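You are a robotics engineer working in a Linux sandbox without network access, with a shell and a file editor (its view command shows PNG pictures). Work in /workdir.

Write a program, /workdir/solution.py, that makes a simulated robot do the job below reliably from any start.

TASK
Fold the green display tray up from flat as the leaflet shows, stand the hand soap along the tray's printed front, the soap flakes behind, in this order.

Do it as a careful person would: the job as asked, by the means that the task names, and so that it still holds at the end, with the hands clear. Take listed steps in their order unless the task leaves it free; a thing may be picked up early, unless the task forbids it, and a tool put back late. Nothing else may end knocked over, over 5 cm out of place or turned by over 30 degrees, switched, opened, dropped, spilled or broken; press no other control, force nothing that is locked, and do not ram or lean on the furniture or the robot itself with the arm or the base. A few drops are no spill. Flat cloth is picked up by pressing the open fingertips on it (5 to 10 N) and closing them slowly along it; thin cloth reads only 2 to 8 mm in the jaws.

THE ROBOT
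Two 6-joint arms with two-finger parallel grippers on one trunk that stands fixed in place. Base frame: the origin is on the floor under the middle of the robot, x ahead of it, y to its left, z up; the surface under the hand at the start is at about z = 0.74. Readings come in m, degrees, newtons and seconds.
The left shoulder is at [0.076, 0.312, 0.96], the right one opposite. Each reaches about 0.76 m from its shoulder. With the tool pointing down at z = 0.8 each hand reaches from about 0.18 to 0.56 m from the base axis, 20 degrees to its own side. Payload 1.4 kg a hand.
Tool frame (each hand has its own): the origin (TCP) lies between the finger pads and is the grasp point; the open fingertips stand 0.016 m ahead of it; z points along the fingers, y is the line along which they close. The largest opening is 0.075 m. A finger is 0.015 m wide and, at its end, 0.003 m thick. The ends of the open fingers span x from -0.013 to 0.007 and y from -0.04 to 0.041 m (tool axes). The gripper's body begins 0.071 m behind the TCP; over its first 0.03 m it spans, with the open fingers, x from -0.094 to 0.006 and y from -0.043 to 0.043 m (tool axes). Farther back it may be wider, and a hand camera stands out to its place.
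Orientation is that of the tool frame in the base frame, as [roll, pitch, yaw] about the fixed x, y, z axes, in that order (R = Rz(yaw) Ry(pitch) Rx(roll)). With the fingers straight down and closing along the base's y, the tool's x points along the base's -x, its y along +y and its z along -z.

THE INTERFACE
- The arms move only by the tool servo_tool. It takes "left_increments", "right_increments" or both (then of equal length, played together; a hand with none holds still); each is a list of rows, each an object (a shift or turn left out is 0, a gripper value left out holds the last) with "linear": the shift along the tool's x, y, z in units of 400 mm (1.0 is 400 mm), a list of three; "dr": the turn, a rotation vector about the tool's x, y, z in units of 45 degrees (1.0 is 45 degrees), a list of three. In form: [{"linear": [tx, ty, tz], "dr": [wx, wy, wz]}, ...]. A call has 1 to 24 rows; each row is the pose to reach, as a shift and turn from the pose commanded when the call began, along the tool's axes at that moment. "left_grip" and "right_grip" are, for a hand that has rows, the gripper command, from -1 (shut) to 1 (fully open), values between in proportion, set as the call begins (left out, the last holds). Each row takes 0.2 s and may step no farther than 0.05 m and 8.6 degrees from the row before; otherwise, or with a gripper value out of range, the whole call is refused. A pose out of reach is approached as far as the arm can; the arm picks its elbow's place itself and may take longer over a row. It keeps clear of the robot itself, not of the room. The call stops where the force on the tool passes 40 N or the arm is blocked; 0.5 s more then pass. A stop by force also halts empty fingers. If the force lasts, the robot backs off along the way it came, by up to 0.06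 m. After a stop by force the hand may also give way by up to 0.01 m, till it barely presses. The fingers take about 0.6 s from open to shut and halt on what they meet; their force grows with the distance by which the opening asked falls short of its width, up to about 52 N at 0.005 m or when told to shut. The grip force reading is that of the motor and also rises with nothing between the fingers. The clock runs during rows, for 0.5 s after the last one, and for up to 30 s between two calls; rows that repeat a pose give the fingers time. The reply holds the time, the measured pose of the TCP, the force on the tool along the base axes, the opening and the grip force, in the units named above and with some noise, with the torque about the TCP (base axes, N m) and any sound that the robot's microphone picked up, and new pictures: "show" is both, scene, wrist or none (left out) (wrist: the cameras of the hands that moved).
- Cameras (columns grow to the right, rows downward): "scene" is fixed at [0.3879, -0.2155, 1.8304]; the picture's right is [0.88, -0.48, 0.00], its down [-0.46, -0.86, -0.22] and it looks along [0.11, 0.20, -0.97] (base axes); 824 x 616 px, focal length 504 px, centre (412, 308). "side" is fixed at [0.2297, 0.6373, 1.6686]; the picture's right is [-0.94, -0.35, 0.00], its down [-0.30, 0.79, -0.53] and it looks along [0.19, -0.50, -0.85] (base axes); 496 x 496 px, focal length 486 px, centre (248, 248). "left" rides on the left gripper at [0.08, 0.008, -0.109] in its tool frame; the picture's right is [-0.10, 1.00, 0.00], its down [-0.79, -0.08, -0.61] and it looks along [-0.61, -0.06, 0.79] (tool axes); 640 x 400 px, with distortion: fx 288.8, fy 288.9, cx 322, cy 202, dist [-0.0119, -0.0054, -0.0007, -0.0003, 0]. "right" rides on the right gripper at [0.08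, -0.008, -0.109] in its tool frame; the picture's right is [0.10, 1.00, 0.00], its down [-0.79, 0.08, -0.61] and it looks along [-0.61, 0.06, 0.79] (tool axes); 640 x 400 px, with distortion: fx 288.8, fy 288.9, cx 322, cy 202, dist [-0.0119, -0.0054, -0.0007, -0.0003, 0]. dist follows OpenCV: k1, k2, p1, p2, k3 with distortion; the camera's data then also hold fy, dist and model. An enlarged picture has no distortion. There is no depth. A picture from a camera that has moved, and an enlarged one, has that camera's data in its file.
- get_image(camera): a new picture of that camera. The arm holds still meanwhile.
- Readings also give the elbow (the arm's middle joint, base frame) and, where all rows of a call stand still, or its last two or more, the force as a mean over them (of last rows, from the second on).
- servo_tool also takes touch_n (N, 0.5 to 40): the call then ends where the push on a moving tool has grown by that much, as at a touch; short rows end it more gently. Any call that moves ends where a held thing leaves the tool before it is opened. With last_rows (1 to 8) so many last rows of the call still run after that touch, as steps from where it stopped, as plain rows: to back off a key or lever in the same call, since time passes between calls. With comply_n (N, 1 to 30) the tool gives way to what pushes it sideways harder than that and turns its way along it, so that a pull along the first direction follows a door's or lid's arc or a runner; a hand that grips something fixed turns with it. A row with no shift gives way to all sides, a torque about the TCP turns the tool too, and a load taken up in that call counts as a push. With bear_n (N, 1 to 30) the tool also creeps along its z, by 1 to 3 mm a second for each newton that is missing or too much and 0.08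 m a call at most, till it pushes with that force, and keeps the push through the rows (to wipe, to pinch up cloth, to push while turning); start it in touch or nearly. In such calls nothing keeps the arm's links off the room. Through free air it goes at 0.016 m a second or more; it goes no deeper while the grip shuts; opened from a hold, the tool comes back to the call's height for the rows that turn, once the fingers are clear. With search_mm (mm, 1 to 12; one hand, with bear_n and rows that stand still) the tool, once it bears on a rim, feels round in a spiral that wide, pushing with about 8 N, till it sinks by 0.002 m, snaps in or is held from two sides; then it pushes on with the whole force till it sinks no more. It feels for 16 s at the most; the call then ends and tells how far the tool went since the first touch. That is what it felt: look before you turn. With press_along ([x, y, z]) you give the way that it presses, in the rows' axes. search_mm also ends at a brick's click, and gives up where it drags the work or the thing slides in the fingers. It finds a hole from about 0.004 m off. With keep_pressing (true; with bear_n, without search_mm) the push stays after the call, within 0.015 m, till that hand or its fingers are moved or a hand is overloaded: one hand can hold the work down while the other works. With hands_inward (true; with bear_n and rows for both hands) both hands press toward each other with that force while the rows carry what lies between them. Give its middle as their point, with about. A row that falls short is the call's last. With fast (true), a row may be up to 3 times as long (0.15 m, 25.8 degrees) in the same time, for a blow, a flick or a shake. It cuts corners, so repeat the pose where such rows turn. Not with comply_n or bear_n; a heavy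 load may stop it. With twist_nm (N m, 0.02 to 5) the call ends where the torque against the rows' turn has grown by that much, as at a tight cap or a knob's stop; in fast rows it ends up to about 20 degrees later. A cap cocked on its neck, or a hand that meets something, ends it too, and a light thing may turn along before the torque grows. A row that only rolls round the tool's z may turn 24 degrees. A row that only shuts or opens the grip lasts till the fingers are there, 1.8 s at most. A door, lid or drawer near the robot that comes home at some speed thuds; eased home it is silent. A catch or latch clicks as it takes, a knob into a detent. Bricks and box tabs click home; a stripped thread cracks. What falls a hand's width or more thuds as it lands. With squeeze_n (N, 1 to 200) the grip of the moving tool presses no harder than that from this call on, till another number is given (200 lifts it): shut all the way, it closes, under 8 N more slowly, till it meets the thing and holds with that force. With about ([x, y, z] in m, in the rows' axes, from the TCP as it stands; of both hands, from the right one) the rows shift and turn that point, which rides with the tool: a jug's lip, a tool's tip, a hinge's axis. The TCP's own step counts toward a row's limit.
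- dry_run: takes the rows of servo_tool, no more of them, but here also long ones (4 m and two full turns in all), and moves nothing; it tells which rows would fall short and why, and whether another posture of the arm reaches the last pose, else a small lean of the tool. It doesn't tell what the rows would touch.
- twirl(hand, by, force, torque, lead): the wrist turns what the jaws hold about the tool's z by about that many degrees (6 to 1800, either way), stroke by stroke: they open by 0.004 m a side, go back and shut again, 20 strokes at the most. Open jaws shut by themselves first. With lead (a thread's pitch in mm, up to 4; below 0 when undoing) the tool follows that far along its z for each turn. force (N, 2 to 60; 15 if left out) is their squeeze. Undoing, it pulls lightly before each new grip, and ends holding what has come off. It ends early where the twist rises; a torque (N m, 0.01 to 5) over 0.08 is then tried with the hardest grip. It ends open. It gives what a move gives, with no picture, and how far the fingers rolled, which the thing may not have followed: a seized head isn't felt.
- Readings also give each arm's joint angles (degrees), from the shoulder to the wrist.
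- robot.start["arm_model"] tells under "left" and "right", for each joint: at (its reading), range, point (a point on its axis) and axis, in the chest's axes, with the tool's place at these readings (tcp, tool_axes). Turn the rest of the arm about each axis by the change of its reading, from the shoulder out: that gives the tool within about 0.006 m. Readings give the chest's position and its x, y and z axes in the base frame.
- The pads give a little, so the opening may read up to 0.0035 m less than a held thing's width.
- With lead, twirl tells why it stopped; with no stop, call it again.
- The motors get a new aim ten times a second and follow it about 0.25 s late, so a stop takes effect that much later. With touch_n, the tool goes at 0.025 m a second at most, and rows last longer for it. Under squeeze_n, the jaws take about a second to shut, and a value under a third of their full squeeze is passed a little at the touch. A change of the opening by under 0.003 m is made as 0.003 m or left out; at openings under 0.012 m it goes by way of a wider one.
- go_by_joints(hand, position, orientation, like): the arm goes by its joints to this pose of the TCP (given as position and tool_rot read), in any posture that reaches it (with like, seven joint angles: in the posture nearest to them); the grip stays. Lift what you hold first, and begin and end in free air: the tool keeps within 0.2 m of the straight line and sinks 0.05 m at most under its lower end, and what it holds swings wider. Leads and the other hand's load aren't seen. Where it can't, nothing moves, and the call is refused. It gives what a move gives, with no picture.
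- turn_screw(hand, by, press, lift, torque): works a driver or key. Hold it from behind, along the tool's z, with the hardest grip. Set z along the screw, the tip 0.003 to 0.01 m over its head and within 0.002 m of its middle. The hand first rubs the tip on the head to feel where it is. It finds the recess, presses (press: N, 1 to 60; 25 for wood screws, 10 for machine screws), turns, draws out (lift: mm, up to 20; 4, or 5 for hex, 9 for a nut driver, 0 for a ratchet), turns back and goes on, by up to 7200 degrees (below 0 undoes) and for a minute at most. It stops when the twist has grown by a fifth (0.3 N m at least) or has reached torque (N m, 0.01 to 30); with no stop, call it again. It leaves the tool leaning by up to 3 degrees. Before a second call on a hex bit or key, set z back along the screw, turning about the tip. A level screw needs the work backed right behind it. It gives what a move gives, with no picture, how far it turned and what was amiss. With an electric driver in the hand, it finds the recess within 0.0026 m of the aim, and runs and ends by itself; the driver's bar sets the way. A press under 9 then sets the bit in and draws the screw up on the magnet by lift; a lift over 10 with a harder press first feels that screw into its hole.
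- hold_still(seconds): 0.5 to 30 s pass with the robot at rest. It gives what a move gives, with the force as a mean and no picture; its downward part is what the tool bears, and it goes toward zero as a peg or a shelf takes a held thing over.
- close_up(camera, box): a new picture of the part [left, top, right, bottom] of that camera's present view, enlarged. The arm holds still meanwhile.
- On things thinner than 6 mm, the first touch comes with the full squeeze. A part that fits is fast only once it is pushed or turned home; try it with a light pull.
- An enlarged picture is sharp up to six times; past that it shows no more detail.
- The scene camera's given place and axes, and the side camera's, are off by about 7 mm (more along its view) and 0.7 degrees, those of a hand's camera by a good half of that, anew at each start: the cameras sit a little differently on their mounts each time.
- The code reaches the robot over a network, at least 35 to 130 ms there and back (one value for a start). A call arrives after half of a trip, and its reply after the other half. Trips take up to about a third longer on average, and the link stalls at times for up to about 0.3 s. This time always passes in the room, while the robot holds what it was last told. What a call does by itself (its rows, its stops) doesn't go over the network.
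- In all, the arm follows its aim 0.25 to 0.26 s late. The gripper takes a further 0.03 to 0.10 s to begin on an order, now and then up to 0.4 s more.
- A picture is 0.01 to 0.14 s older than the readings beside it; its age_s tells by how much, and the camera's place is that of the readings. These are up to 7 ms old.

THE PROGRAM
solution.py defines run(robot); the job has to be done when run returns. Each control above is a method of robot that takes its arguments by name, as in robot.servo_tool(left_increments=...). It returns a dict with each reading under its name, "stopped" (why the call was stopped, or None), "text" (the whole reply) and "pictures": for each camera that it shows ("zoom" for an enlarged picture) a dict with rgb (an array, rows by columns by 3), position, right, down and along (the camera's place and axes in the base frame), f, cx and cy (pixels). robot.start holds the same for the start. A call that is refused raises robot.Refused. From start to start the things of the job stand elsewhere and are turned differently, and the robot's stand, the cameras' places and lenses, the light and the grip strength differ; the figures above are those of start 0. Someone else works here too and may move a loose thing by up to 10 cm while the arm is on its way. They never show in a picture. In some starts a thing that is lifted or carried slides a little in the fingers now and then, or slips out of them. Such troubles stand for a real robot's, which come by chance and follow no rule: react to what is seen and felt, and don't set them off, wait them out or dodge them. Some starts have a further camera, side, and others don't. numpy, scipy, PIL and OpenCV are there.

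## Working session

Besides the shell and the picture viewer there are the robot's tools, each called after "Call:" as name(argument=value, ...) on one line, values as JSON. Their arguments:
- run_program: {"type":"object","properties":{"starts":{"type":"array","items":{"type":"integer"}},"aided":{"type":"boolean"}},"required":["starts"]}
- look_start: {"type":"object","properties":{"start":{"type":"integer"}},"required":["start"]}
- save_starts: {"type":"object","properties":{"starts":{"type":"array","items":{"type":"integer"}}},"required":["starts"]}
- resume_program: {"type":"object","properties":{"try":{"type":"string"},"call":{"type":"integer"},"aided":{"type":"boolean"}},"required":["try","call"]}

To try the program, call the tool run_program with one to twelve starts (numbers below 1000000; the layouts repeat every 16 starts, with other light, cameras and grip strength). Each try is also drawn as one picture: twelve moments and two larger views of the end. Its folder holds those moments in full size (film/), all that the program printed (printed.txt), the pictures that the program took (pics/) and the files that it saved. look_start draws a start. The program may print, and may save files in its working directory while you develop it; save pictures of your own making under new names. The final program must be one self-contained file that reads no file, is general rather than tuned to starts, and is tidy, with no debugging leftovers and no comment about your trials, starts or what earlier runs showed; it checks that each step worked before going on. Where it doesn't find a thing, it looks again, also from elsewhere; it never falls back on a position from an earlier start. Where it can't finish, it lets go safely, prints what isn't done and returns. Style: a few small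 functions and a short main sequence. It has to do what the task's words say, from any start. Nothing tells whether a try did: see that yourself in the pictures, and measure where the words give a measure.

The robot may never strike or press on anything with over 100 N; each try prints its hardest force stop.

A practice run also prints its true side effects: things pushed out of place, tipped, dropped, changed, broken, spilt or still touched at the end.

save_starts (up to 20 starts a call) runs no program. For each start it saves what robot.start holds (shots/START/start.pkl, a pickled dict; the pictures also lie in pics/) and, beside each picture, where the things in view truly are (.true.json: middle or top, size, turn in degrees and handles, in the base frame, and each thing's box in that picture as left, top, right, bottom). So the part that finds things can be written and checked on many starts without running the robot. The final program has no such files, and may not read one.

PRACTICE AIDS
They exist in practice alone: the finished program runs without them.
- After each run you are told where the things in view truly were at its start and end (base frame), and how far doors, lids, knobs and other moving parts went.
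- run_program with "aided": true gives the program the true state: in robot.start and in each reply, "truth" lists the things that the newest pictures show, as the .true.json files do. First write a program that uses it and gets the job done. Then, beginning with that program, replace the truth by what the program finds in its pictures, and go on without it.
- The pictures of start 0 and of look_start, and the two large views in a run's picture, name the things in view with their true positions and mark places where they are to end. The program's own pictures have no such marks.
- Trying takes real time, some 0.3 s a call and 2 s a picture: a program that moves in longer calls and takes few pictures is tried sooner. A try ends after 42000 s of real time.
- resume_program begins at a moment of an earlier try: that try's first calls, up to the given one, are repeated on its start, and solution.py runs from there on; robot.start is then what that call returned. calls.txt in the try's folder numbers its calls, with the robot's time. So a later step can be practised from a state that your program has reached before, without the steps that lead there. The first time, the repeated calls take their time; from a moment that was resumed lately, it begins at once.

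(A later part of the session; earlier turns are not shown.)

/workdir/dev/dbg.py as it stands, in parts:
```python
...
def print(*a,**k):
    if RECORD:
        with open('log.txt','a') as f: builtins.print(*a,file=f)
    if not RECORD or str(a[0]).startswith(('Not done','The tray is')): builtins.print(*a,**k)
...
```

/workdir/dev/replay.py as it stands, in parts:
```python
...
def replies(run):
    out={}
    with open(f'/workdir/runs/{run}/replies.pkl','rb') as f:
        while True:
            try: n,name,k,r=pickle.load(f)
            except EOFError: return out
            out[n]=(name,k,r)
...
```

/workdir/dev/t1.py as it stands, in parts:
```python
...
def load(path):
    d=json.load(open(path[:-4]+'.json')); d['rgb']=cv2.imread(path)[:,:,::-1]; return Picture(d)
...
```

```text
truly, at the end (base frame, m): green display tray middle [0.379, 0.0, 0.741], turned 89.0 degrees; hand soap box middle [0.412, -0.069, 0.783], turned -91.0 degrees; hand soap box middle [0.414, 0.065, 0.783], turned -91.0 degrees; hand soap box middle [0.412, -0.004, 0.783], turned 89.0 degrees; soap flakes box middle [0.357, 0.053, 0.805], turned 89.0 degrees; soap flakes box middle [0.353, -0.05, 0.805], turned 89.0 degrees; green display tray left wall top middle [0.377, -0.105, 0.795], turned to 88.3 degrees (shut 90.0, open 0.0); green display tray right wall top middle [0.381, 0.105, 0.795], turned to 88.7 degrees (shut 90.0, open 0.0); green display tray left outer wall middle [0.377, -0.108, 0.768], turned to 89.5 degrees (shut 90.0, open 0.0); green display tray left back ear middle [0.343, -0.104, 0.767], turned to 89.5 degrees (shut 90.0, open 0.0); green display tray left inner wall middle [0.377, -0.101, 0.769], turned to 90.9 degrees (shut 90.0, open 0.0); green display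 tray left front ear middle [0.412, -0.106, 0.767], turned to 89.5 degrees (shut 90.0, open 0.0); green display tray right back ear middle [0.346, 0.106, 0.767], turned to 89.5 degrees (shut 90.0, open 0.0); green display tray right outer wall middle [0.381, 0.109, 0.768], turned to 89.5 degrees (shut 90.0, open 0.0); green display tray right inner wall middle [0.381, 0.102, 0.769], turned to 90.5 degrees (shut 90.0, open 0.0); green display tray right front ear middle [0.415, 0.105, 0.767], turned to 89.5 degrees (shut 90.0, open 0.0)
truly, parts that move: green display tray left back ear turns from 90 (shut) to 0 (open) degrees: 0 at the start, -3.9 to 165.5 on the way, 89.5 at the end; green display tray left wall top turns from 90 (shut) to 0 (open) degrees: 0 at the start, -0.1 to 89.7 on the way, 88.3 at the end; green display tray left outer wall turns from 90 (shut) to 0 (open) degrees: 0 at the start, -0.4 to 90.5 on the way, 89.5 at the end; green display tray left inner wall turns from 90 (shut) to 0 (open) degrees: 0 at the start, -0.1 to 134.5 on the way, 90.9 at the end; green display tray back wall turns from 90 (shut) to 0 (open) degrees: 0 at the start, 0 to 137.5 on the way, 90 at the end; green display tray left front ear turns from 90 (shut) to 0 (open) degrees: 0 at the start, -5.9 to 172 on the way, 89.5 at the end; green display tray front wall turns from 90 (shut) to 0 (open) degrees: 0 at the start, 0 to 138.8 on the way, 89.4 at the end; green display tray right back ear turns from 90 (shut) to 0 (open) degrees: 0 at the start, -3.9 to 167.6 on the way, 89.5 at the end
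The tray is folded and filled.

start 93: the program ran to its end; ended at 1897 s after 862 calls; force stops 0; side effects: none; picture: runs/101_start93/film.png
truly, at the start (base frame, m): green display tray middle [0.462, 0.059, 0.741], turned -24.0 degrees; hand soap box middle [0.632, 0.325, 0.78], turned 54.0 degrees; hand soap box middle [0.399, 0.346, 0.78], turned -80.0 degrees; hand soap box middle [0.516, 0.289, 0.78], turned -154.0 degrees; soap flakes box middle [0.387, -0.252, 0.802], turned 140.0 degrees; soap flakes box middle [0.71, -0.388, 0.802], turned 78.0 degrees; green display tray front wall middle [0.426, -0.022, 0.741], turned to 0.0 degrees (shut 90.0, open 0.0); green display tray left front ear middle [0.306, 0.034, 0.741], turned to 0.0 degrees (shut 90.0, open 0.0); green display tray left outer wall middle [0.339, 0.114, 0.741], turned to 0.0 degrees (shut 90.0, open 0.0); green display tray right front ear middle [0.547, -0.075, 0.741], turned to 0.0 degrees (shut 90.0, open 0.0); green display tray left wall top middle [0.311, 0.126, 0.741], turned to -0.0 degrees (shut 90.0, open 0.0); green display tray left inner wall middle [0.285, 0.138, 0.741], turned to -0.0 degrees (shut 90.0, open 0.0); green display tray right outer wall middle [0.585, 0.003, 0.741], turned to 0.0 degrees (shut 90.0, open 0.0); green display tray left back ear middle [0.377, 0.192, 0.741], turned to 0.0 degrees (shut 90.0, open 0.0); green display tray back wall middle [0.498, 0.139, 0.741], turned to 0.0 degrees (shut 90.0, open 0.0); green display tray right wall top middle [0.612, -0.009, 0.741], turned to 0.0 degrees (shut 90.0, open 0.0)
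truly, at the end (base frame, m): green display tray middle [0.384, 0.002, 0.741], turned -90.0 degrees; hand soap box middle [0.351, -0.066, 0.783], turned -90.0 degrees; hand soap box middle [0.35, -0.001, 0.783], turned 90.0 degrees; hand soap box middle [0.35, 0.069, 0.783], turned 90.0 degrees; soap flakes box middle [0.415, 0.053, 0.805], turned -90.0 degrees; soap flakes box middle [0.413, -0.049, 0.805], turned 90.0 degrees; green display tray right wall top middle [0.384, -0.103, 0.794], turned to 93.6 degrees (shut 90.0, open 0.0); green display tray left wall top middle [0.383, 0.108, 0.795], turned to 88.2 degrees (shut 90.0, open 0.0); green display tray left front ear middle [0.349, 0.107, 0.767], turned to 89.5 degrees (shut 90.0, open 0.0); green display tray right outer wall middle [0.384, -0.106, 0.768], turned to 89.5 degrees (shut 90.0, open 0.0); green display tray right front ear middle [0.35, -0.103, 0.767], turned to 89.5 degrees (shut 90.0, open 0.0); green display tray left outer wall middle [0.383, 0.111, 0.768], turned to 89.5 degrees (shut 90.0, open 0.0); green display tray left inner wall middle [0.383, 0.104, 0.769], turned to 91.0 degrees (shut 90.0, open 0.0); green display tray right inner wall middle [0.384, -0.099, 0.768], turned to 85.7 degrees (shut 90.0, open 0.0); green display tray right back ear middle [0.419, -0.103, 0.767], turned to 89.5 degrees (shut 90.0, open 0.0); green display tray left back ear middle [0.418, 0.108, 0.767], turned to 89.5 degrees (shut 90.0, open 0.0)
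truly, parts that move: green display tray front wall turns from 90 (shut) to 0 (open) degrees: 0 at the start, 0 to 138.3 on the way, 90 at the end; green display tray left front ear turns from 90 (shut) to 0 (open) degrees: 0 at the start, -5.1 to 172 on the way, 89.5 at the end; green display tray left outer wall turns from 90 (shut) to 0 (open) degrees: 0 at the start, -0.1 to 90.5 on the way, 89.5 at the end; green display tray right front ear turns from 90 (shut) to 0 (open) degrees: 0 at the start, -5.1 to 172 on the way, 89.5 at the end; green display tray left wall top turns from 90 (shut) to 0 (open) degrees: -0 at the start, -0.5 to 89.6 on the way, 88.2 at the end; green display tray left inner wall turns from 90 (shut) to 0 (open) degrees: -0 at the start, -0 to 122.2 on the way, 91 at the end; green display tray right outer wall turns from 90 (shut) to 0 (open) degrees: 0 at the start, -0.1 to 89.8 on the way, 89.5 at the end; green display tray left back ear turns from 90 (shut) to 0 (open) degrees: 0 at the start, -7.5 to 172 on the way, 89.5 at the end
The tray is folded and filled.

start 94: the program ran to its end; ended at 2346 s after 1055 calls; force stops 0; side effects: none; picture: runs/101_start94/film.png
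truly, at the start (base frame, m): green display tray middle [0.359, 0.011, 0.741], turned -83.0 degrees; hand soap box middle [0.284, 0.316, 0.78], turned 111.0 degrees; hand soap box middle [0.41, 0.311, 0.78], turned 145.0 degrees; hand soap box middle [0.567, 0.06, 0.78], turned -123.0 degrees; soap flakes box middle [0.417, -0.349, 0.802], turned 19.0 degrees; soap flakes box middle [0.512, -0.206, 0.802], turned -102.0 degrees; green display tray right front ear middle [0.29, -0.131, 0.741], turned to 0.0 degrees (shut 90.0, open 0.0); green display tray left outer wall middle [0.341, 0.145, 0.741], turned to 0.0 degrees (shut 90.0, open 0.0); green display tray left wall top middle [0.337, 0.175, 0.741], turned to 0.0 degrees (shut 90.0, open 0.0); green display tray left front ear middle [0.256, 0.131, 0.741], turned to 0.0 degrees (shut 90.0, open 0.0); green display tray right outer wall middle [0.376, -0.123, 0.741], turned to 0.0 degrees (shut 90.0, open 0.0); green display tray right wall top middle [0.38, -0.152, 0.741], turned to 0.0 degrees (shut 90.0, open 0.0); green display tray left inner wall middle [0.334, 0.204, 0.741], turned to 0.0 degrees (shut 90.0, open 0.0); green display tray right inner wall middle [0.384, -0.181, 0.741], turned to 0.0 degrees (shut 90.0, open 0.0); green display tray left back ear middle [0.428, 0.153, 0.741], turned to 0.0 degrees (shut 90.0, open 0.0); green display tray front wall middle [0.271, 0.0, 0.741], turned to 0.0 degrees (shut 90.0, open 0.0)
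truly, at the end (base frame, m): green display tray middle [0.39, -0.005, 0.741], turned -90.0 degrees; hand soap box middle [0.356, 0.059, 0.783], turned -90.0 degrees; hand soap box middle [0.356, -0.009, 0.783], turned 90.0 degrees; hand soap box middle [0.361, -0.073, 0.783], turned 90.0 degrees; soap flakes box middle [0.421, 0.047, 0.805], turned 89.0 degrees; soap flakes box middle [0.421, -0.049, 0.805], turned -90.0 degrees; green display tray right wall top middle [0.39, -0.11, 0.795], turned to 88.6 degrees (shut 90.0, open 0.0); green display tray left wall top middle [0.389, 0.1, 0.794], turned to 88.9 degrees (shut 90.0, open 0.0); green display tray right front ear middle [0.356, -0.11, 0.767], turned to 89.5 degrees (shut 90.0, open 0.0); green display tray right outer wall middle [0.39, -0.114, 0.768], turned to 89.5 degrees (shut 90.0, open 0.0); green display tray right inner wall middle [0.39, -0.106, 0.769], turned to 90.7 degrees (shut 90.0, open 0.0); green display tray left front ear middle [0.355, 0.1, 0.767], turned to 89.5 degrees (shut 90.0, open 0.0); green display tray left outer wall middle [0.389, 0.103, 0.768], turned to 89.5 degrees (shut 90.0, open 0.0); green display tray left inner wall middle [0.389, 0.096, 0.768], turned to 90.3 degrees (shut 90.0, open 0.0); green display tray right back ear middle [0.425, -0.11, 0.767], turned to 89.5 degrees (shut 90.0, open 0.0); green display tray left back ear middle [0.424, 0.1, 0.767], turned to 89.5 degrees (shut 90.0, open 0.0)
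truly, parts that move: green display tray right front ear turns from 90 (shut) to 0 (open) degrees: 0 at the start, -3.9 to 172 on the way, 89.5 at the end; green display tray left outer wall turns from 90 (shut) to 0 (open) degrees: 0 at the start, -0.1 to 90.4 on the way, 89.5 at the end; green display tray left wall top turns from 90 (shut) to 0 (open) degrees: 0 at the start, -1.2 to 90.4 on the way, 88.9 at the end; green display tray left front ear turns from 90 (shut) to 0 (open) degrees: 0 at the start, -3.9 to 172 on the way, 89.5 at the end; green display tray right outer wall turns from 90 (shut) to 0 (open) degrees: 0 at the start, -0.1 to 90.5 on the way, 89.5 at the end; green display tray right wall top turns from 90 (shut) to 0 (open) degrees: 0 at the start, 0 to 89.9 on the way, 88.6 at the end; green display tray left inner wall turns from 90 (shut) to 0 (open) degrees: 0 at the start, -0.1 to 122.6 on the way, 90.3 at the end; green display tray right inner wall turns from 90 (shut) to 0 (open) degrees: 0 at the start, 0 to 131.4 on the way, 90.7 at the end
The tray is folded and filled.

start 95: the program ran to its end; ended at 2077 s after 915 calls; force stops 0; side effects: none; picture: runs/101_start95/film.png
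truly, at the start (base frame, m): green display tray middle [0.507, 0.066, 0.741], turned -83.0 degrees; hand soap box middle [0.41, 0.359, 0.78], turned -51.0 degrees; hand soap box middle [0.72, 0.381, 0.78], turned 63.0 degrees; hand soap box middle [0.563, 0.344, 0.78], turned -78.0 degrees; soap flakes box middle [0.4, -0.234, 0.802], turned 6.0 degrees; soap flakes box middle [0.571, -0.243, 0.802], turned 60.0 degrees; green display tray right front ear middle [0.437, -0.075, 0.741], turned to 0.0 degrees (shut 90.0, open 0.0); green display tray front wall middle [0.42, 0.056, 0.741], turned to 0.0 degrees (shut 90.0, open 0.0); green display tray right outer wall middle [0.524, -0.068, 0.741], turned to 0.0 degrees (shut 90.0, open 0.0); green display tray right wall top middle [0.527, -0.097, 0.741], turned to 0.0 degrees (shut 90.0, open 0.0); green display tray right inner wall middle [0.531, -0.127, 0.741], turned to 0.0 degrees (shut 90.0, open 0.0); green display tray left front ear middle [0.405, 0.187, 0.741], turned to 0.0 degrees (shut 90.0, open 0.0); green display tray left inner wall middle [0.484, 0.259, 0.741], turned to 0.0 degrees (shut 90.0, open 0.0); green display tray left wall top middle [0.487, 0.23, 0.741], turned to 0.0 degrees (shut 90.0, open 0.0); green display tray right back ear middle [0.61, -0.054, 0.741], turned to 0.0 degrees (shut 90.0, open 0.0); green display tray left outer wall middle [0.491, 0.2, 0.741], turned to 0.0 degrees (shut 90.0, open 0.0)
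truly, at the end (base frame, m): green display tray middle [0.4, -0.009, 0.741], turned -95.0 degrees; hand soap box middle [0.366, -0.01, 0.783], turned 84.0 degrees; hand soap box middle [0.361, -0.073, 0.783], turned -96.0 degrees; hand soap box middle [0.373, 0.058, 0.783], turned 85.0 degrees; soap flakes box middle [0.423, -0.06, 0.805], turned 84.0 degrees; soap flakes box middle [0.434, 0.04, 0.805], turned 85.0 degrees; green display tray right wall top middle [0.391, -0.114, 0.794], turned to 94.6 degrees (shut 90.0, open 0.0); green display tray left wall top middle [0.408, 0.096, 0.794], turned to 89.4 degrees (shut 90.0, open 0.0); green display tray right outer wall middle [0.39, -0.117, 0.768], turned to 89.5 degrees (shut 90.0, open 0.0); green display tray right front ear middle [0.356, -0.111, 0.767], turned to 89.5 degrees (shut 90.0, open 0.0); green display tray right inner wall middle [0.391, -0.11, 0.768], turned to 84.6 degrees (shut 90.0, open 0.0); green display tray left front ear middle [0.374, 0.099, 0.767], turned to 89.5 degrees (shut 90.0, open 0.0); green display tray left outer wall middle [0.409, 0.099, 0.768], turned to 89.5 degrees (shut 90.0, open 0.0); green display tray right back ear middle [0.425, -0.117, 0.767], turned to 89.5 degrees (shut 90.0, open 0.0); green display tray left inner wall middle [0.408, 0.092, 0.768], turned to 89.8 degrees (shut 90.0, open 0.0); green display tray left back ear middle [0.443, 0.093, 0.767], turned to 89.5 degrees (shut 90.0, open 0.0)
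truly, parts that move: green display tray right front ear turns from 90 (shut) to 0 (open) degrees: 0 at the start, -3.7 to 168.4 on the way, 89.5 at the end; green display tray front wall turns from 90 (shut) to 0 (open) degrees: 0 at the start, 0 to 137.4 on the way, 89.4 at the end; green display tray right outer wall turns from 90 (shut) to 0 (open) degrees: 0 at the start, -0.1 to 89.5 on the way, 89.5 at the end; green display tray right wall top turns from 90 (shut) to 0 (open) degrees: 0 at the start, 0 to 98.2 on the way, 94.6 at the end; green display tray right inner wall turns from 90 (shut) to 0 (open) degrees: 0 at the start, -0.1 to 95.8 on the way, 84.6 at the end; green display tray left front ear turns from 90 (shut) to 0 (open) degrees: 0 at the start, -3.7 to 163.4 on the way, 89.5 at the end; green display tray left inner wall turns from 90 (shut) to 0 (open) degrees: 0 at the start, 0 to 123.9 on the way, 89.8 at the end; green display tray left wall top turns from 90 (shut) to 0 (open) degrees: 0 at the start, -1.5 to 90.9 on the way, 89.4 at the end
The tray is folded and filled.
```

```bash
cd /workdir; rm -rf runs/*/pics; for s in 80 81 90; do echo "--- $s"; grep -v '^  pk' runs/101_start$s/log.txt | grep -n -A24 -m1 'roll the left' | cut -c1-200; done
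```

```text
--- 80
57:== roll the left end over
58-[442] 1024s 0.415,-0.003,-1 err -6,5,0.9 W+77/76 W-83/83 E++89/89 E-+86/87 I+10/16 E+-89/88 E--87/86
59-== roll the left end over
60-[471] 1093s 0.415,-0.003,-1 err -6,5,0.8 W+69/69 W-82/83 E++88/89 E-+86/87 T+3/-0 I+25/32 E+-89/88 E--87/86
61-== raise the long walls
62-[489] 1120s 0.455,-0.003,-50 err -6,4,1.0 W+68/69 W-83/83 E++88/88 E-+86/87 T+4/-0 I+26/32 E+-88/88 E--87/86
63-== raise the long walls
64-STOP stopped in row 11 (right hand): the held thing left the tool; the commanded pose is now the measured one
65-  tracked [0.8  0.82 0.79]
66-[511] 1168s 0.459,-0.016,-41 err -6,5,1.5 W+76/75 W-79/67 E++88/88 E-+86/86 T+3/-0 I+25/32 E+-88/88 E--87/86
67-== roll the left end over
68-[531] 1198s 0.419,-0.004,-1 err -5,5,0.9 W+75/75 W-81/83 E++88/88 E-+86/86 T+4/-0 I+25/32 E+-88/88 E--87/86
69-== roll the left end over
70-  pinch [5. 9. 9.] 0.0184
71-  lock 22 5.8 0
72-[622] 1351s 0.399,-0.101,-3 err -5,10,0.9 W+83/83 W-72/70 E++89/77 E-+88/60 O+14/15 T+32/1 I+50/65 E+-88/87 E--87/85
73-== roll the left end over
74-[641] 1378s 0.424,-0.007,-1 err -5,6,1.1 W+83/83 W-82/83 E++89/77 E-+88/61 O+12/15 T+30/1 I+48/65 E+-87/87 E--87/85
75-== roll the left end over
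76-  pinch [-1.  0.  1.] 0.0177
77-  lock 22 5.8 0
78-[730] 1531s 0.432,-0.007,5 err -6,5,0.5 W+84/84 W-77/77 E++88/70 E-+88/80 O+10/12 T+13/0 I+51/62 E+-87/87 E--87/85
79-== roll the left end over
80-[750] 1557s 0.420,0.000,1 err -6,6,0.6 W+83/84 W-82/83 E++88/70 E-+88/80 O+10/12 T+13/0 I+51/62 E+-88/87 E--87/85
81-== roll the left end over
--- 81
58:== roll the left end over
59-[407] 1003s 0.388,-0.003,-0 err 6,-6,-0.3 W+76/75 W-83/83 E++99/86 E-+88/85 I+11/15 E+-91/88 E--88/87
60-== roll the left end over
61-[434] 1073s 0.387,-0.003,-0 err 5,-6,-0.5 W+69/68 W-83/83 E++98/86 E-+88/85 I+27/31 E+-91/88 E--88/87
62-== raise the long walls
63-[452] 1104s 0.381,-0.004,-29 err 5,-7,-0.4 W+68/68 W-83/83 E++98/86 E-+88/85 T+3/-0 I+27/31 E+-92/88 E--88/87
64-== raise the long walls
65-[475] 1162s 0.363,-0.000,-31 err 5,-6,-1.0 W+85/84 W-84/83 E++98/86 E-+88/85 T+3/-0 I+27/31 E+-92/88 E--87/87
66-== roll the left end over
67-[494] 1191s 0.381,-0.002,-1 err 5,-5,-0.8 W+84/84 W-83/83 E++98/86 E-+88/85 T+3/-0 I+28/31 E+-92/88 E--87/87
68-== roll the left end over
69-  pinch [ 6.  9. 12.] 0.0175
70-  lock 22 5.8 0
71-  tracked [0.65 0.76 0.86]
72-[582] 1352s 0.357,-0.084,-4 err 5,-1,-0.5 W+85/84 W-74/74 E++98/84 E-+89/72 O+14/16 T+38/1 I+43/66 E+-92/87 E--87/86
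73-== roll the left end over
74-[599] 1378s 0.392,-0.006,-1 err 6,-5,-0.7 W+84/83 W-82/83 E++98/84 E-+89/73 O+12/16 T+37/1 I+41/65 E+-92/87 E--87/86
75-== roll the left end over
76-  pinch [2. 3. 2.] 0.0175
77-  lock 22 5.8 0
78-[686] 1524s 0.387,0.009,-1 err 5,-6,-0.9 W+84/84 W-81/80 E++99/76 E-+89/85 O+1/8 T+55/1 I+17/65 E+-92/87 E--87/86
79-== roll the left end over
80-  pinch [3. 4. 3.] 0.0177
81-  lock 22 5.8 0
82-[773] 1665s 0.390,0.018,1 err 5,-5,-0.5 W+84/84 W-81/80 E++98/71 E-+89/85 O+1/8 T+55/1 I+14/63 E+-92/87 E--87/86
--- 90
61:== roll the left end over
62-[411] 1058s 0.378,-0.001,0 err 4,-3,0.0 W+74/73 W-82/82 E++102/88 E-+89/84 I+15/16 E+-87/85 E--87/84
63-== roll the left end over
64-[441] 1135s 0.378,-0.001,-0 err 4,-3,-0.3 W+67/67 W-82/82 E++101/88 E-+89/84 I+30/32 E+-87/85 E--87/84
65-== raise the long walls
66-[460] 1164s 0.373,-0.008,-30 err 3,-6,0.4 W+67/67 W-83/82 E++101/88 E-+89/84 I+29/32 E+-87/85 E--87/84
67-== raise the long walls
68-[482] 1225s 0.361,0.001,-31 err 3,-5,0.4 W+84/83 W-82/82 E++101/88 E-+89/84 I+29/32 E+-86/84 E--88/84
69-== roll the left end over
70-[499] 1259s 0.386,-0.001,-0 err 4,-4,-0.4 W+83/83 W-83/82 E++101/88 E-+89/84 I+30/32 E+-86/84 E--88/84
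71-== roll the left end over
72-  pinch [ 8. 17. 14.] 0.0184
73-STOP stopped in row 3 (right hand): the held thing left the tool; the commanded pose is now the measured one
74-  lock 22 5.8 0
75-  tracked [0.63 0.6  0.9 ]
76-[589] 1425s 0.392,-0.080,4 err 2,-2,0.0 W+82/82 W-69/67 E++99/73 E-+89/48 O+12/15 T+34/1 I+44/68 E+-86/84 E--87/84
77-== raise the long walls
78-  tracked [0.72]
79-[606] 1456s 0.378,0.001,29 err 3,-4,-0.0 W+83/82 W-68/82 E++99/73 E-+88/48 O+10/13 T+32/1 I+42/68 E+-86/84 E--88/84
80-== raise the long walls
81-  tracked [0.81 0.79 0.77]
82-[628] 1515s 0.373,-0.001,31 err 0,-4,0.5 W+84/82 W-92/82 E++98/73 E-+88/48 O+6/8 T+31/1 I+41/68 E+-86/84 E--87/83
83-== roll the left end over
84-[645] 1545s 0.386,0.004,0 err 4,-2,0.4 W+81/82 W-84/82 E++97/73 E-+88/49 O+5/8 T+31/1 I+41/67 E+-86/84 E--88/83
85-== roll the left end over
```

```bash
cd /workdir && tail -60 runs/101_start85/log.txt | cut -c1-220
```

```text
  pk 531 r 0.96 tip 2,0,1 T -1,3,0
STOP stopped in row 4 (right hand): the held thing left the tool; the commanded pose is now the measured one
STOP stopped in row 3 (right hand): the held thing left the tool; the commanded pose is now the measured one
STOP stopped in row 2 (right hand): the held thing left the tool; the commanded pose is now the measured one
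  pinch [ 1.  2. -1.] 0.0176
  lock 16 10.6 2
  tracked [0.78 0.81 0.79]
[572] 1295s 0.406,-0.002,6 err -10,2,-0.7 W+89/88 W-88/88 E++84/90 E-+87/90 O+94/90 T+90/94 I+90/86 E+-87/86 E--88/87
== press the left end home
  pk 582 l 1.00 tip 0,1,0 T -1,0,0
[592] 1319s 0.407,0.002,0 err -10,3,-0.7 W+88/88 W-90/90 E++83/90 E-+87/90 O+93/90 T+90/94 I+90/86 E+-87/86 E--88/87
== press the left end home
  pk 600 l 0.96 tip 0,1,0 T 0,0,0
[606] 1332s 0.406,0.003,0 err -11,4,-0.8 W+88/88 W-90/90 E++84/90 E-+87/90 O+91/90 T+90/94 I+90/86 E+-87/86 E--88/87
== roll the right end over
  pk 616 l 0.90 tip 0,1,0 T 0,0,0
[632] 1399s 0.408,0.005,1 err -10,3,-0.7 W+88/88 W-90/90 E++83/90 E-+87/90 O+91/90 T+90/94 I+90/86 E+-87/86 E--88/87 I-20/19
== roll the right end over
  pk 644 l 0.94 tip 0,1,0 T -1,0,0
  pinch [ 6. -3. 11.] 0.0198
STOP stopped in row 3 (left hand): the held thing left the tool; the commanded pose is now the measured one
  lock 16 12.2 2
  tracked [0.88 0.87 0.85]
[673] 1479s 0.409,0.000,-4 err -9,2,0.3 W+91/89 W-89/89 E++83/90 E-+87/90 O+92/90 T+90/93 I+90/86 E+-85/90 E--89/90 O-91/90 T-90/95 I-90/84
== press the right end home
  pk 681 r 0.99 tip 0,-1,0 T 0,1,0
  tracked [0.89]
[687] 1495s 0.408,-0.001,-4 err -11,2,0.2 W+91/89 W-89/89 E++84/90 E-+86/90 O+93/90 T+90/93 I+90/86 E+-84/90 E--88/90 O-91/90 T-90/95 I-90/84
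== stand soap box 1 in the tray
  aside soap [0.6624 0.3909] [0.45 0.25]
  pk 697 l 1.00 tip 2,-1,3 s 2,6,0,0,0,-1
  grip 0 45 0 0.0619
  pk 706 l 0.91 tip 0,0,0 s -1,0,1,0,-2,1
[709] 1530s 0.408,-0.001,-4 err -11,2,0.4 W+91/89 W-89/89 E++84/90 E-+86/90 O+94/90 T+90/93 I+90/86 E+-84/90 E--88/90 O-91/90 T-90/95 I-90/84
== stand soap box 1 in the tray
  pk 719 l 1.00 tip 0,0,2 s 2,4,0,0,0,2
  grip 90 15 0 0.0518
  pk 730 l 0.40 tip 0,0,0 T 0,0,0 s 0,0,0,0,0,0
Trouble: the tray is not where it was
  pk 734 l 1.00 tip 0,0,0 s -4,0,0,0,-2,0
  tracked [0.74]
[741] 1587s 0.359,-0.006,-15 err -11,2,-0.4 W+91/89 W-92/89 E++84/90 E-+86/90 O+94/90 T+90/93 I+90/86 E+-84/90 E--88/90 O-91/90 T-90/95 I-90/84
== stand soap box 1 in the tray
  pk 750 l 1.00 tip -2,1,2 s -5,0,0,0,0,0
  grip 90 0 0 0.0518
  pk 761 l 0.79 tip 0,3,-1 T -1,-2,0 s -1,-1,2,0,1,0
  lag [ 0.  -2.3 -1.4]
  lag [-0.9  0.6 -1.9]
  pk 769 l 0.80 tip 0,2,0 T 0,0,0 s 0,0,-1,1,-1,0
  lag [ 0.1 -0.2 -0.4]
  lag [-0.6  0.8 -1.3]
  tracked [0.02]
  tracked [0.14 0.15 0.06]
  tracked [0.03 0.01 0.  ]
Trouble: the tray cannot be made out
  tracked [0.02 0.01 0.  ]
  tracked [0.05 0.04 0.03]
  tracked [0.02 0.11 0.  ]
Trouble: the tray cannot be made out
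Not done: stand soap box 2 in the tray; stand soap box 3 in the tray; stand flakes box 1 in the tray; stand flakes box 2 in the tray
```

```bash
cd /workdir && cat dev/pk.py | head -40; python3 - <<'E'
import pickle
f=open('runs/101_start85/replies.pkl','rb')
while True:
    try: n,name,k,r=pickle.load(f)
    except EOFError: break
    if 766<=n<=790:
        if isinstance(r,str): print(n,name,r); continue
        arm='left' if 'left_increments' in k else 'right' if 'right_increments' in k else None
        t=r.get('truth'); t=(t['things'] if isinstance(t,dict) else t) if t else []
        print(n,name,arm,{a:b for a,b in k.items() if 'incre' not in a},len(k.get(str(arm)+'_increments',[])),r.get('time_s'),r.get(str(arm)+'_position'),r.get(str(arm)+'_grip_width'),r.get(str(arm)+'_contact_force'),r.get('heard'),r.get('stopped'))
        for x in t:
            if x['name'] in('green display tray','hand soap box'): print('     ',x['name'],x['centre'],x['yaw'])
E
```

```text
# python3 dev/pk.py run pre call,call...   -> draws the peeks at these calls after the fit
exec(open('/workdir/dev/replay.py').read())
run_,pre,calls=sys.argv[1],int(sys.argv[2]),eval('['+sys.argv[3]+']'); IMS=[]
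_fit2=fit
def fit(sightings,unknowns,reaches):
    s=_fit2(sightings,unknowns,reaches)
    n=WORLD.robot.n
    if n in calls and len({id(p.levels) for p,t in sightings})==1:
        p=sightings[0][0]; IMS.append(show(run_,n,p,[t for _,t in sightings],5))
    return s
replay(run_,pre,max(calls)); sheet(IMS,2,1.0 if len(IMS)>1 else 2)
766 servo_tool left {} 2 1808.9 [0.3202, -0.0715, 0.8799] 0.0518 [4.7, -8.0, 0.0] None None
      green display tray [0.37, -0.008, 0.742] -105.0
      hand soap box [0.556, 0.491, 0.78] -2.0
      hand soap box [0.327, -0.06, 0.843] -105.0
      hand soap box [0.438, 0.513, 0.78] 31.0
767 servo_tool left {} 1 1809.6 [0.3228, -0.0747, 0.8831] 0.0518 [1.5, -0.6, -3.2] None None
      green display tray [0.37, -0.008, 0.742] -105.0
      hand soap box [0.556, 0.491, 0.78] -2.0
      hand soap box [0.33, -0.064, 0.846] -105.0
      hand soap box [0.438, 0.513, 0.78] 31.0
768 servo_tool left {} 1 1810.4 [0.322, -0.0733, 0.8825] 0.0518 [5.2, -5.6, -0.4] None None
      green display tray [0.37, -0.008, 0.742] -105.0
      hand soap box [0.556, 0.491, 0.78] -2.0
      hand soap box [0.33, -0.063, 0.846] -105.0
      hand soap box [0.438, 0.513, 0.78] 31.0
769 get_image None {'camera': 'left'} 0 None None None None None None
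      green display tray [0.37, -0.008, 0.742] -105.0
      hand soap box [0.556, 0.491, 0.78] -2.0
      hand soap box [0.33, -0.062, 0.846] -105.0
      hand soap box [0.438, 0.513, 0.78] 31.0
770 get_image None {'camera': 'right'} 0 None None None None None None
      green display tray [0.37, -0.008, 0.742] -105.0
      hand soap box [0.556, 0.491, 0.78] -2.0
      hand soap box [0.33, -0.062, 0.846] -105.0
      hand soap box [0.438, 0.513, 0.78] 31.0
771 servo_tool left {} 2 1812.2 [0.3203, -0.0724, 0.8772] 0.0518 [-5.9, 10.7, -3.8] None None
      green display tray [0.37, -0.008, 0.742] -105.0
      hand soap box [0.556, 0.491, 0.78] -2.0
      hand soap box [0.329, -0.061, 0.842] -106.0
      hand soap box [0.438, 0.513, 0.78] 31.0
772 servo_tool left {} 10 1814.8 [0.32, -0.0723, 0.8241] 0.0518 [1.3, -0.1, 0.1] None None
      green display tray [0.37, -0.008, 0.742] -105.0
      hand soap box [0.556, 0.491, 0.78] -2.0
      hand soap box [0.329, -0.059, 0.789] -105.0
      hand soap box [0.438, 0.513, 0.78] 31.0
773 servo_tool left {} 6 1816.5 [0.3081, -0.0782, 0.8213] 0.0518 [-0.2, 1.4, 0.5] None None
      green display tray [0.369, -0.008, 0.742] -105.0
      hand soap box [0.556, 0.491, 0.78] -2.0
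      hand soap box [0.318, -0.064, 0.786] -106.0
      hand soap box [0.438, 0.513, 0.78] 31.0
774 servo_tool left {} 4 1817.9 [0.3083, -0.0789, 0.8187] 0.0518 [1.0, -0.2, 2.8] None None
      green display tray [0.369, -0.008, 0.742] -105.0
      hand soap box [0.556, 0.491, 0.78] -2.0
      hand soap box [0.318, -0.065, 0.784] -106.0
      hand soap box [0.438, 0.513, 0.78] 31.0
775 servo_tool left {'squeeze_n': 200, 'left_grip': 0.808} 3 1819.1 [0.307, -0.0781, 0.8174] 0.068 [-0.2, 0.4, 2.8] None None
      green display tray [0.369, -0.008, 0.747] -105.0
      hand soap box [0.556, 0.491, 0.78] -2.0
      hand soap box [0.313, -0.065, 0.781] -105.0
      hand soap box [0.438, 0.513, 0.78] 31.0
776 servo_tool left {} 5 1820.6 [0.308, -0.0796, 0.8744] 0.068 [0.9, -0.5, -3.5] thud None
      green display tray [0.498, -0.029, 0.05] -139.0
      hand soap box [0.556, 0.491, 0.78] -2.0
      hand soap box [0.268, 0.152, 0.058] 11.0
      hand soap box [0.438, 0.513, 0.78] 31.0
777 servo_tool left {'squeeze_n': 200, 'left_grip': 1.0} 21 1825.4 [0.3281, 0.2171, 0.9929] 0.0749 [4.0, 0.0, 3.3] None None
      green display tray [0.628, -0.033, 0.001] -163.0
      hand soap box [0.556, 0.491, 0.78] -2.0
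      hand soap box [0.262, 0.228, 0.026] -9.0
      hand soap box [0.438, 0.513, 0.78] 31.0
778 servo_tool right {'squeeze_n': 200, 'right_grip': 1.0} 13 1828.6 [0.3337, -0.2463, 0.9903] 0.0749 [4.6, -1.0, 2.5] None None
      green display tray [0.628, -0.033, 0.001] -163.0
      hand soap box [0.556, 0.491, 0.78] -2.0
      hand soap box [0.262, 0.228, 0.026] -9.0
      hand soap box [0.438, 0.513, 0.78] 31.0
779 get_image None {'camera': 'left'} 0 None None None None None None
      green display tray [0.628, -0.033, 0.001] -163.0
      hand soap box [0.556, 0.491, 0.78] -2.0
      hand soap box [0.262, 0.228, 0.026] -9.0
      hand soap box [0.438, 0.513, 0.78] 31.0
780 get_image None {'camera': 'right'} 0 None None None None None None
      green display tray [0.628, -0.033, 0.001] -163.0
      hand soap box [0.556, 0.491, 0.78] -2.0
      hand soap box [0.262, 0.228, 0.026] -9.0
      hand soap box [0.438, 0.513, 0.78] 31.0
781 servo_tool left {'squeeze_n': 200, 'left_grip': 1.0} 24 1834.4 [0.2904, 0.5017, 0.9843] 0.0749 [-3.1, -3.3, -2.8] None None
      green display tray [0.628, -0.033, 0.001] -163.0
      hand soap box [0.556, 0.491, 0.78] -2.0
      hand soap box [0.262, 0.228, 0.026] -9.0
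      hand soap box [0.438, 0.513, 0.78] 31.0
782 servo_tool left {'squeeze_n': 200, 'left_grip': 1.0} 17 1838.4 [0.1459, 0.6153, 0.9784] 0.0749 [-2.1, -5.9, -2.6] None None
      green display tray [0.628, -0.033, 0.001] -163.0
      hand soap box [0.556, 0.491, 0.78] -2.0
      hand soap box [0.262, 0.228, 0.026] -9.0
      hand soap box [0.438, 0.513, 0.78] 31.0
783 servo_tool right {'squeeze_n': 200, 'right_grip': 1.0} 24 1843.8 [0.2078, -0.5794, 0.9825] 0.0749 [-3.4, 5.9, -3.7] None None
      green display tray [0.628, -0.033, 0.001] -163.0
      hand soap box [0.556, 0.491, 0.78] -2.0
      hand soap box [0.262, 0.228, 0.026] -9.0
      hand soap box [0.438, 0.513, 0.78] 31.0
784 servo_tool right {'squeeze_n': 200, 'right_grip': 1.0} 9 1846.1 [0.1405, -0.618, 0.9785] 0.0749 [-2.6, 6.7, -3.0] None None
      green display tray [0.628, -0.033, 0.001] -163.0
      hand soap box [0.556, 0.491, 0.78] -2.0
      hand soap box [0.262, 0.228, 0.026] -9.0
      hand soap box [0.438, 0.513, 0.78] 31.0
785 get_image None {'camera': 'scene'} 0 None None None None None None
      green display tray [0.628, -0.033, 0.001] -163.0
      hand soap box [0.556, 0.491, 0.78] -2.0
      hand soap box [0.262, 0.228, 0.026] -9.0
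      hand soap box [0.438, 0.513, 0.78] 31.0
786 servo_tool left {'squeeze_n': 200, 'left_grip': 1.0} 24 1851.6 [0.2698, 0.6149, 1.0166] 0.0749 [-3.2, -4.4, -3.2] None None
      green display tray [0.628, -0.033, 0.001] -163.0
      hand soap box [0.556, 0.491, 0.78] -2.0
      hand soap box [0.262, 0.228, 0.026] -9.0
      hand soap box [0.438, 0.513, 0.78] 31.0
787 servo_tool left {'squeeze_n': 200, 'left_grip': 1.0} 17 1855.6 [0.3752, 0.5747, 1.0469] 0.0749 [-7.2, -3.3, -5.4] None None
      green display tray [0.628, -0.033, 0.001] -163.0
      hand soap box [0.556, 0.491, 0.78] -2.0
      hand soap box [0.262, 0.228, 0.026] -9.0
      hand soap box [0.438, 0.513, 0.78] 31.0
788 get_image None {'camera': 'left'} 0 None None None None None None
      green display tray [0.628, -0.033, 0.001] -163.0
      hand soap box [0.556, 0.491, 0.78] -2.0
      hand soap box [0.262, 0.228, 0.026] -9.0
      hand soap box [0.438, 0.513, 0.78] 31.0
789 servo_tool left {'squeeze_n': 200, 'left_grip': 1.0} 21 1860.5 [0.3663, 0.4271, 1.0339] 0.0749 [3.9, 2.3, 2.3] None None
      green display tray [0.628, -0.033, 0.001] -163.0
      hand soap box [0.556, 0.491, 0.78] -2.0
      hand soap box [0.262, 0.228, 0.026] -9.0
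      hand soap box [0.438, 0.513, 0.78] 31.0
790 get_image None {'camera': 'left'} 0 None None None None None None
      green display tray [0.628, -0.033, 0.001] -163.0
      hand soap box [0.556, 0.491, 0.78] -2.0
      hand soap box [0.262, 0.228, 0.026] -9.0
      hand soap box [0.438, 0.513, 0.78] 31.0
```

View /workdir/runs/101_start85/film.png

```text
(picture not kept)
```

```bash
cd /workdir && cat > dev/calls.py <<'E'
# python3 dev/calls.py RUN a b [names]
import pickle,sys
f=open('/workdir/runs/%s/replies.pkl'%sys.argv[1],'rb'); a,b=int(sys.argv[2]),int(sys.argv[3]); names=sys.argv[4].split(',') if len(sys.argv)>4 else []
last={}
while True:
    try: n,name,k,r=pickle.load(f)
    except EOFError: break
    if a<=n<=b:
        if isinstance(r,str): print(n,name,r); continue
        arm='left' if 'left_increments' in k else 'right' if 'right_increments' in k else None
        t=r.get('truth'); t=(t['things'] if isinstance(t,dict) else t) if t else []
        s='%d %s'%(n,k.get('camera') or (arm or name)[0])
        if arm: s+=' %s r%d %.0fs %s w%.0f F%s %s %s'%(''.join('%s=%.2f'%(a[-4:],b) for a,b in k.items() if 'incre' not in a),len(k[arm+'_increments']),r['time_s'],','.join('%d'%round(v*1000) for v in r[arm+'_position']),1000*r[arm+'_grip_width'],','.join('%d'%round(v) for v in r[arm+'_contact_force']),r.get('heard') or '',(r.get('stopped') or '')[:40])
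        for x in t:
            nm=x['name'].replace('green display ','').replace('tray ','')
            if any(q==nm or (q!='tray' and q in nm) for q in names):
                v='%s:%s'%(''.join(w[0] for w in nm.split()),'%.0f'%x['now'] if 'now' in x else '%d,%d,%d/%.0f'%(*[c*1000 for c in x['centre']],x['yaw']))
                if 'box' not in nm and last.get(nm)!=v or 'box' in nm: s+=' '+v
                last[nm]=v
        print(s)
E
python3 dev/calls.py 101_start85 708 732 tray; echo; python3 dev/calls.py 101_start80 531 570 "tray,left inner,left wall top,left outer"
```

```text
708 l ze_n=200.00grip=1.00 r3 1682s 463,262,809 w75 F0,0,0   t:419,-3,742/-94
709 l  r5 1683s 465,262,873 w75 F0,0,-2  
710 l ze_n=200.00grip=1.00 r17 1687s 383,226,994 w75 F6,1,2  
711 r ze_n=200.00grip=1.00 r24 1693s 385,-322,988 w75 F6,-1,3  
712 r ze_n=200.00grip=1.00 r9 1695s 385,-237,989 w75 F5,0,2  
713 left
714 right
715 scene
716 r  r24 1701s 213,-585,978 w75 F-3,6,-4  
717 r  r9 1703s 141,-617,977 w75 F-3,8,-3  
718 l grip=1.00 r21 1708s 455,246,871 w75 F1,0,2  
719 left
720 l  r3 1710s 458,250,850 w75 F1,-1,2  
721 l  r1 1710s 460,249,856 w75 F7,0,0  
722 l  r1 1711s 461,251,855 w75 F-6,0,0  
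723 l  r1 1712s 458,249,851 w75 F-8,0,0  
724 l  r6 1714s 458,249,814 w75 F-1,0,3  
725 l ze_n=18.00grip=-1.00 r6 1717s 458,249,813 w52 F-2,0,2  
726 l  r24 1723s 546,31,873 w52 F-2,1,-4   t:418,-3,742/-94
727 l  r12 1726s 382,-67,888 w52 F9,-8,0   t:370,-8,742/-105
728 r ze_n=200.00grip=1.00 r24 1731s 344,-444,1010 w75 F4,-3,2  
729 r ze_n=200.00grip=1.00 r17 1735s 386,-272,1035 w75 F4,-1,2  
730 left
731 right
732 l  r24 1742s 578,180,862 w52 F15,-4,-1  

531 r  r3 1298s 360,-56,839 w50 F0,0,-1   t:424,-9,741/-92 low:0
532 r ze_n=200.00grip=1.00 r17 1302s 375,-232,985 w75 F6,1,3  
533 l ze_n=200.00grip=1.00 r24 1307s 392,312,989 w75 F7,1,3   liw:32 lwt:-0
534 l ze_n=200.00grip=1.00 r9 1310s 387,224,992 w75 F7,0,3  
535 left
536 right
537 scene
538 l  r24 1316s 221,582,980 w75 F-3,-5,-4  
539 l  r9 1318s 149,616,978 w75 F-1,-5,-1  
540 r grip=-1.00 r24 1324s 399,-27,847 w0 F0,0,2  
541 r grip=-1.00 r1 1325s 402,-25,847 w0 F0,0,1  
542 right
543 r  r5 1327s 399,-22,775 w0 F1,0,2  
544 r  r1 1327s 403,-23,776 w0 F0,1,-4  
545 r  r1 1328s 403,-20,779 w0 F0,-1,-4  
546 r  r8 1330s 398,-23,758 w0 F3,-1,21  
547 l grip=-1.00 r23 1336s 430,241,780 w0 F0,0,2  
548 l  r1 1337s 431,242,782 w0 F-7,-3,2  
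549 l  r9 1339s 425,202,753 w0 F5,3,-3  
550 l  r16 1343s 462,116,830 w0 F-9,0,2   liw:72 lwt:11 low:47
551 l  r11 1346s 459,92,798 w0 F-5,-3,18   liw:103 low:57
552 r  r9 1348s 404,-21,837 w0 F1,0,-2   liw:104 low:58
553 r grip=0.44 r8 1350s 392,62,848 w54 F-5,-6,1   liw:105
554 l  r3 1352s 460,91,799 w0 F4,-1,11  
555 r grip=0.44 r4 1353s 397,95,837 w54 F-5,-8,0  
556 r  r1 1354s 396,94,834 w54 F1,0,3  
557 r  r8 1356s 402,109,810 w54 F-6,-9,7   liw:107 lwt:10 low:50
558 r grip=0.04 r5 1357s 404,110,811 w39 F2,7,4   t:422,-9,741/-93 liw:108 low:48
559 r  r5 1359s 404,111,811 w39 F-2,0,3   low:47
560 r grip=-0.20 r5 1360s 407,114,807 w31 F-7,-6,9   t:416,-12,744/-97 liw:110 low:39
561 r  r5 1363s 403,103,777 w30 F0,1,2   t:374,-54,742/-111 lwt:2 liw:76 low:22
562 r grip=-0.39 r4 1364s 402,105,777 w24 F-2,-4,3   t:385,-60,742/-107 liw:75 low:19
563 r grip=-0.52 r3 1366s 402,105,776 w18 F-4,-8,3   t:389,-63,743/-105 liw:78 low:16
564 l  r3 1367s 454,108,757 w0 F-6,-1,1  
565 r grip=-0.67 r5 1368s 402,106,774 w12 F-4,-8,3   t:401,-69,750/-100 liw:75 low:15
566 l  r5 1370s 453,112,743 w0 F0,0,7  
567 r grip=-0.55 r2 1371s 402,106,774 w17 F-5,-8,3   t:401,-70,750/-100 liw:72 lwt:1
568 r grip=-0.70 r5 1373s 402,106,774 w12 F-1,-3,3   t:402,-69,750/-100 liw:75 lwt:3
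569 l  r3 1374s 453,112,743 w0 F0,0,8  
570 r grip=-0.55 r2 1375s 402,106,774 w17 F-1,-3,3   t:402,-70,749/-100 liw:72 lwt:1
```

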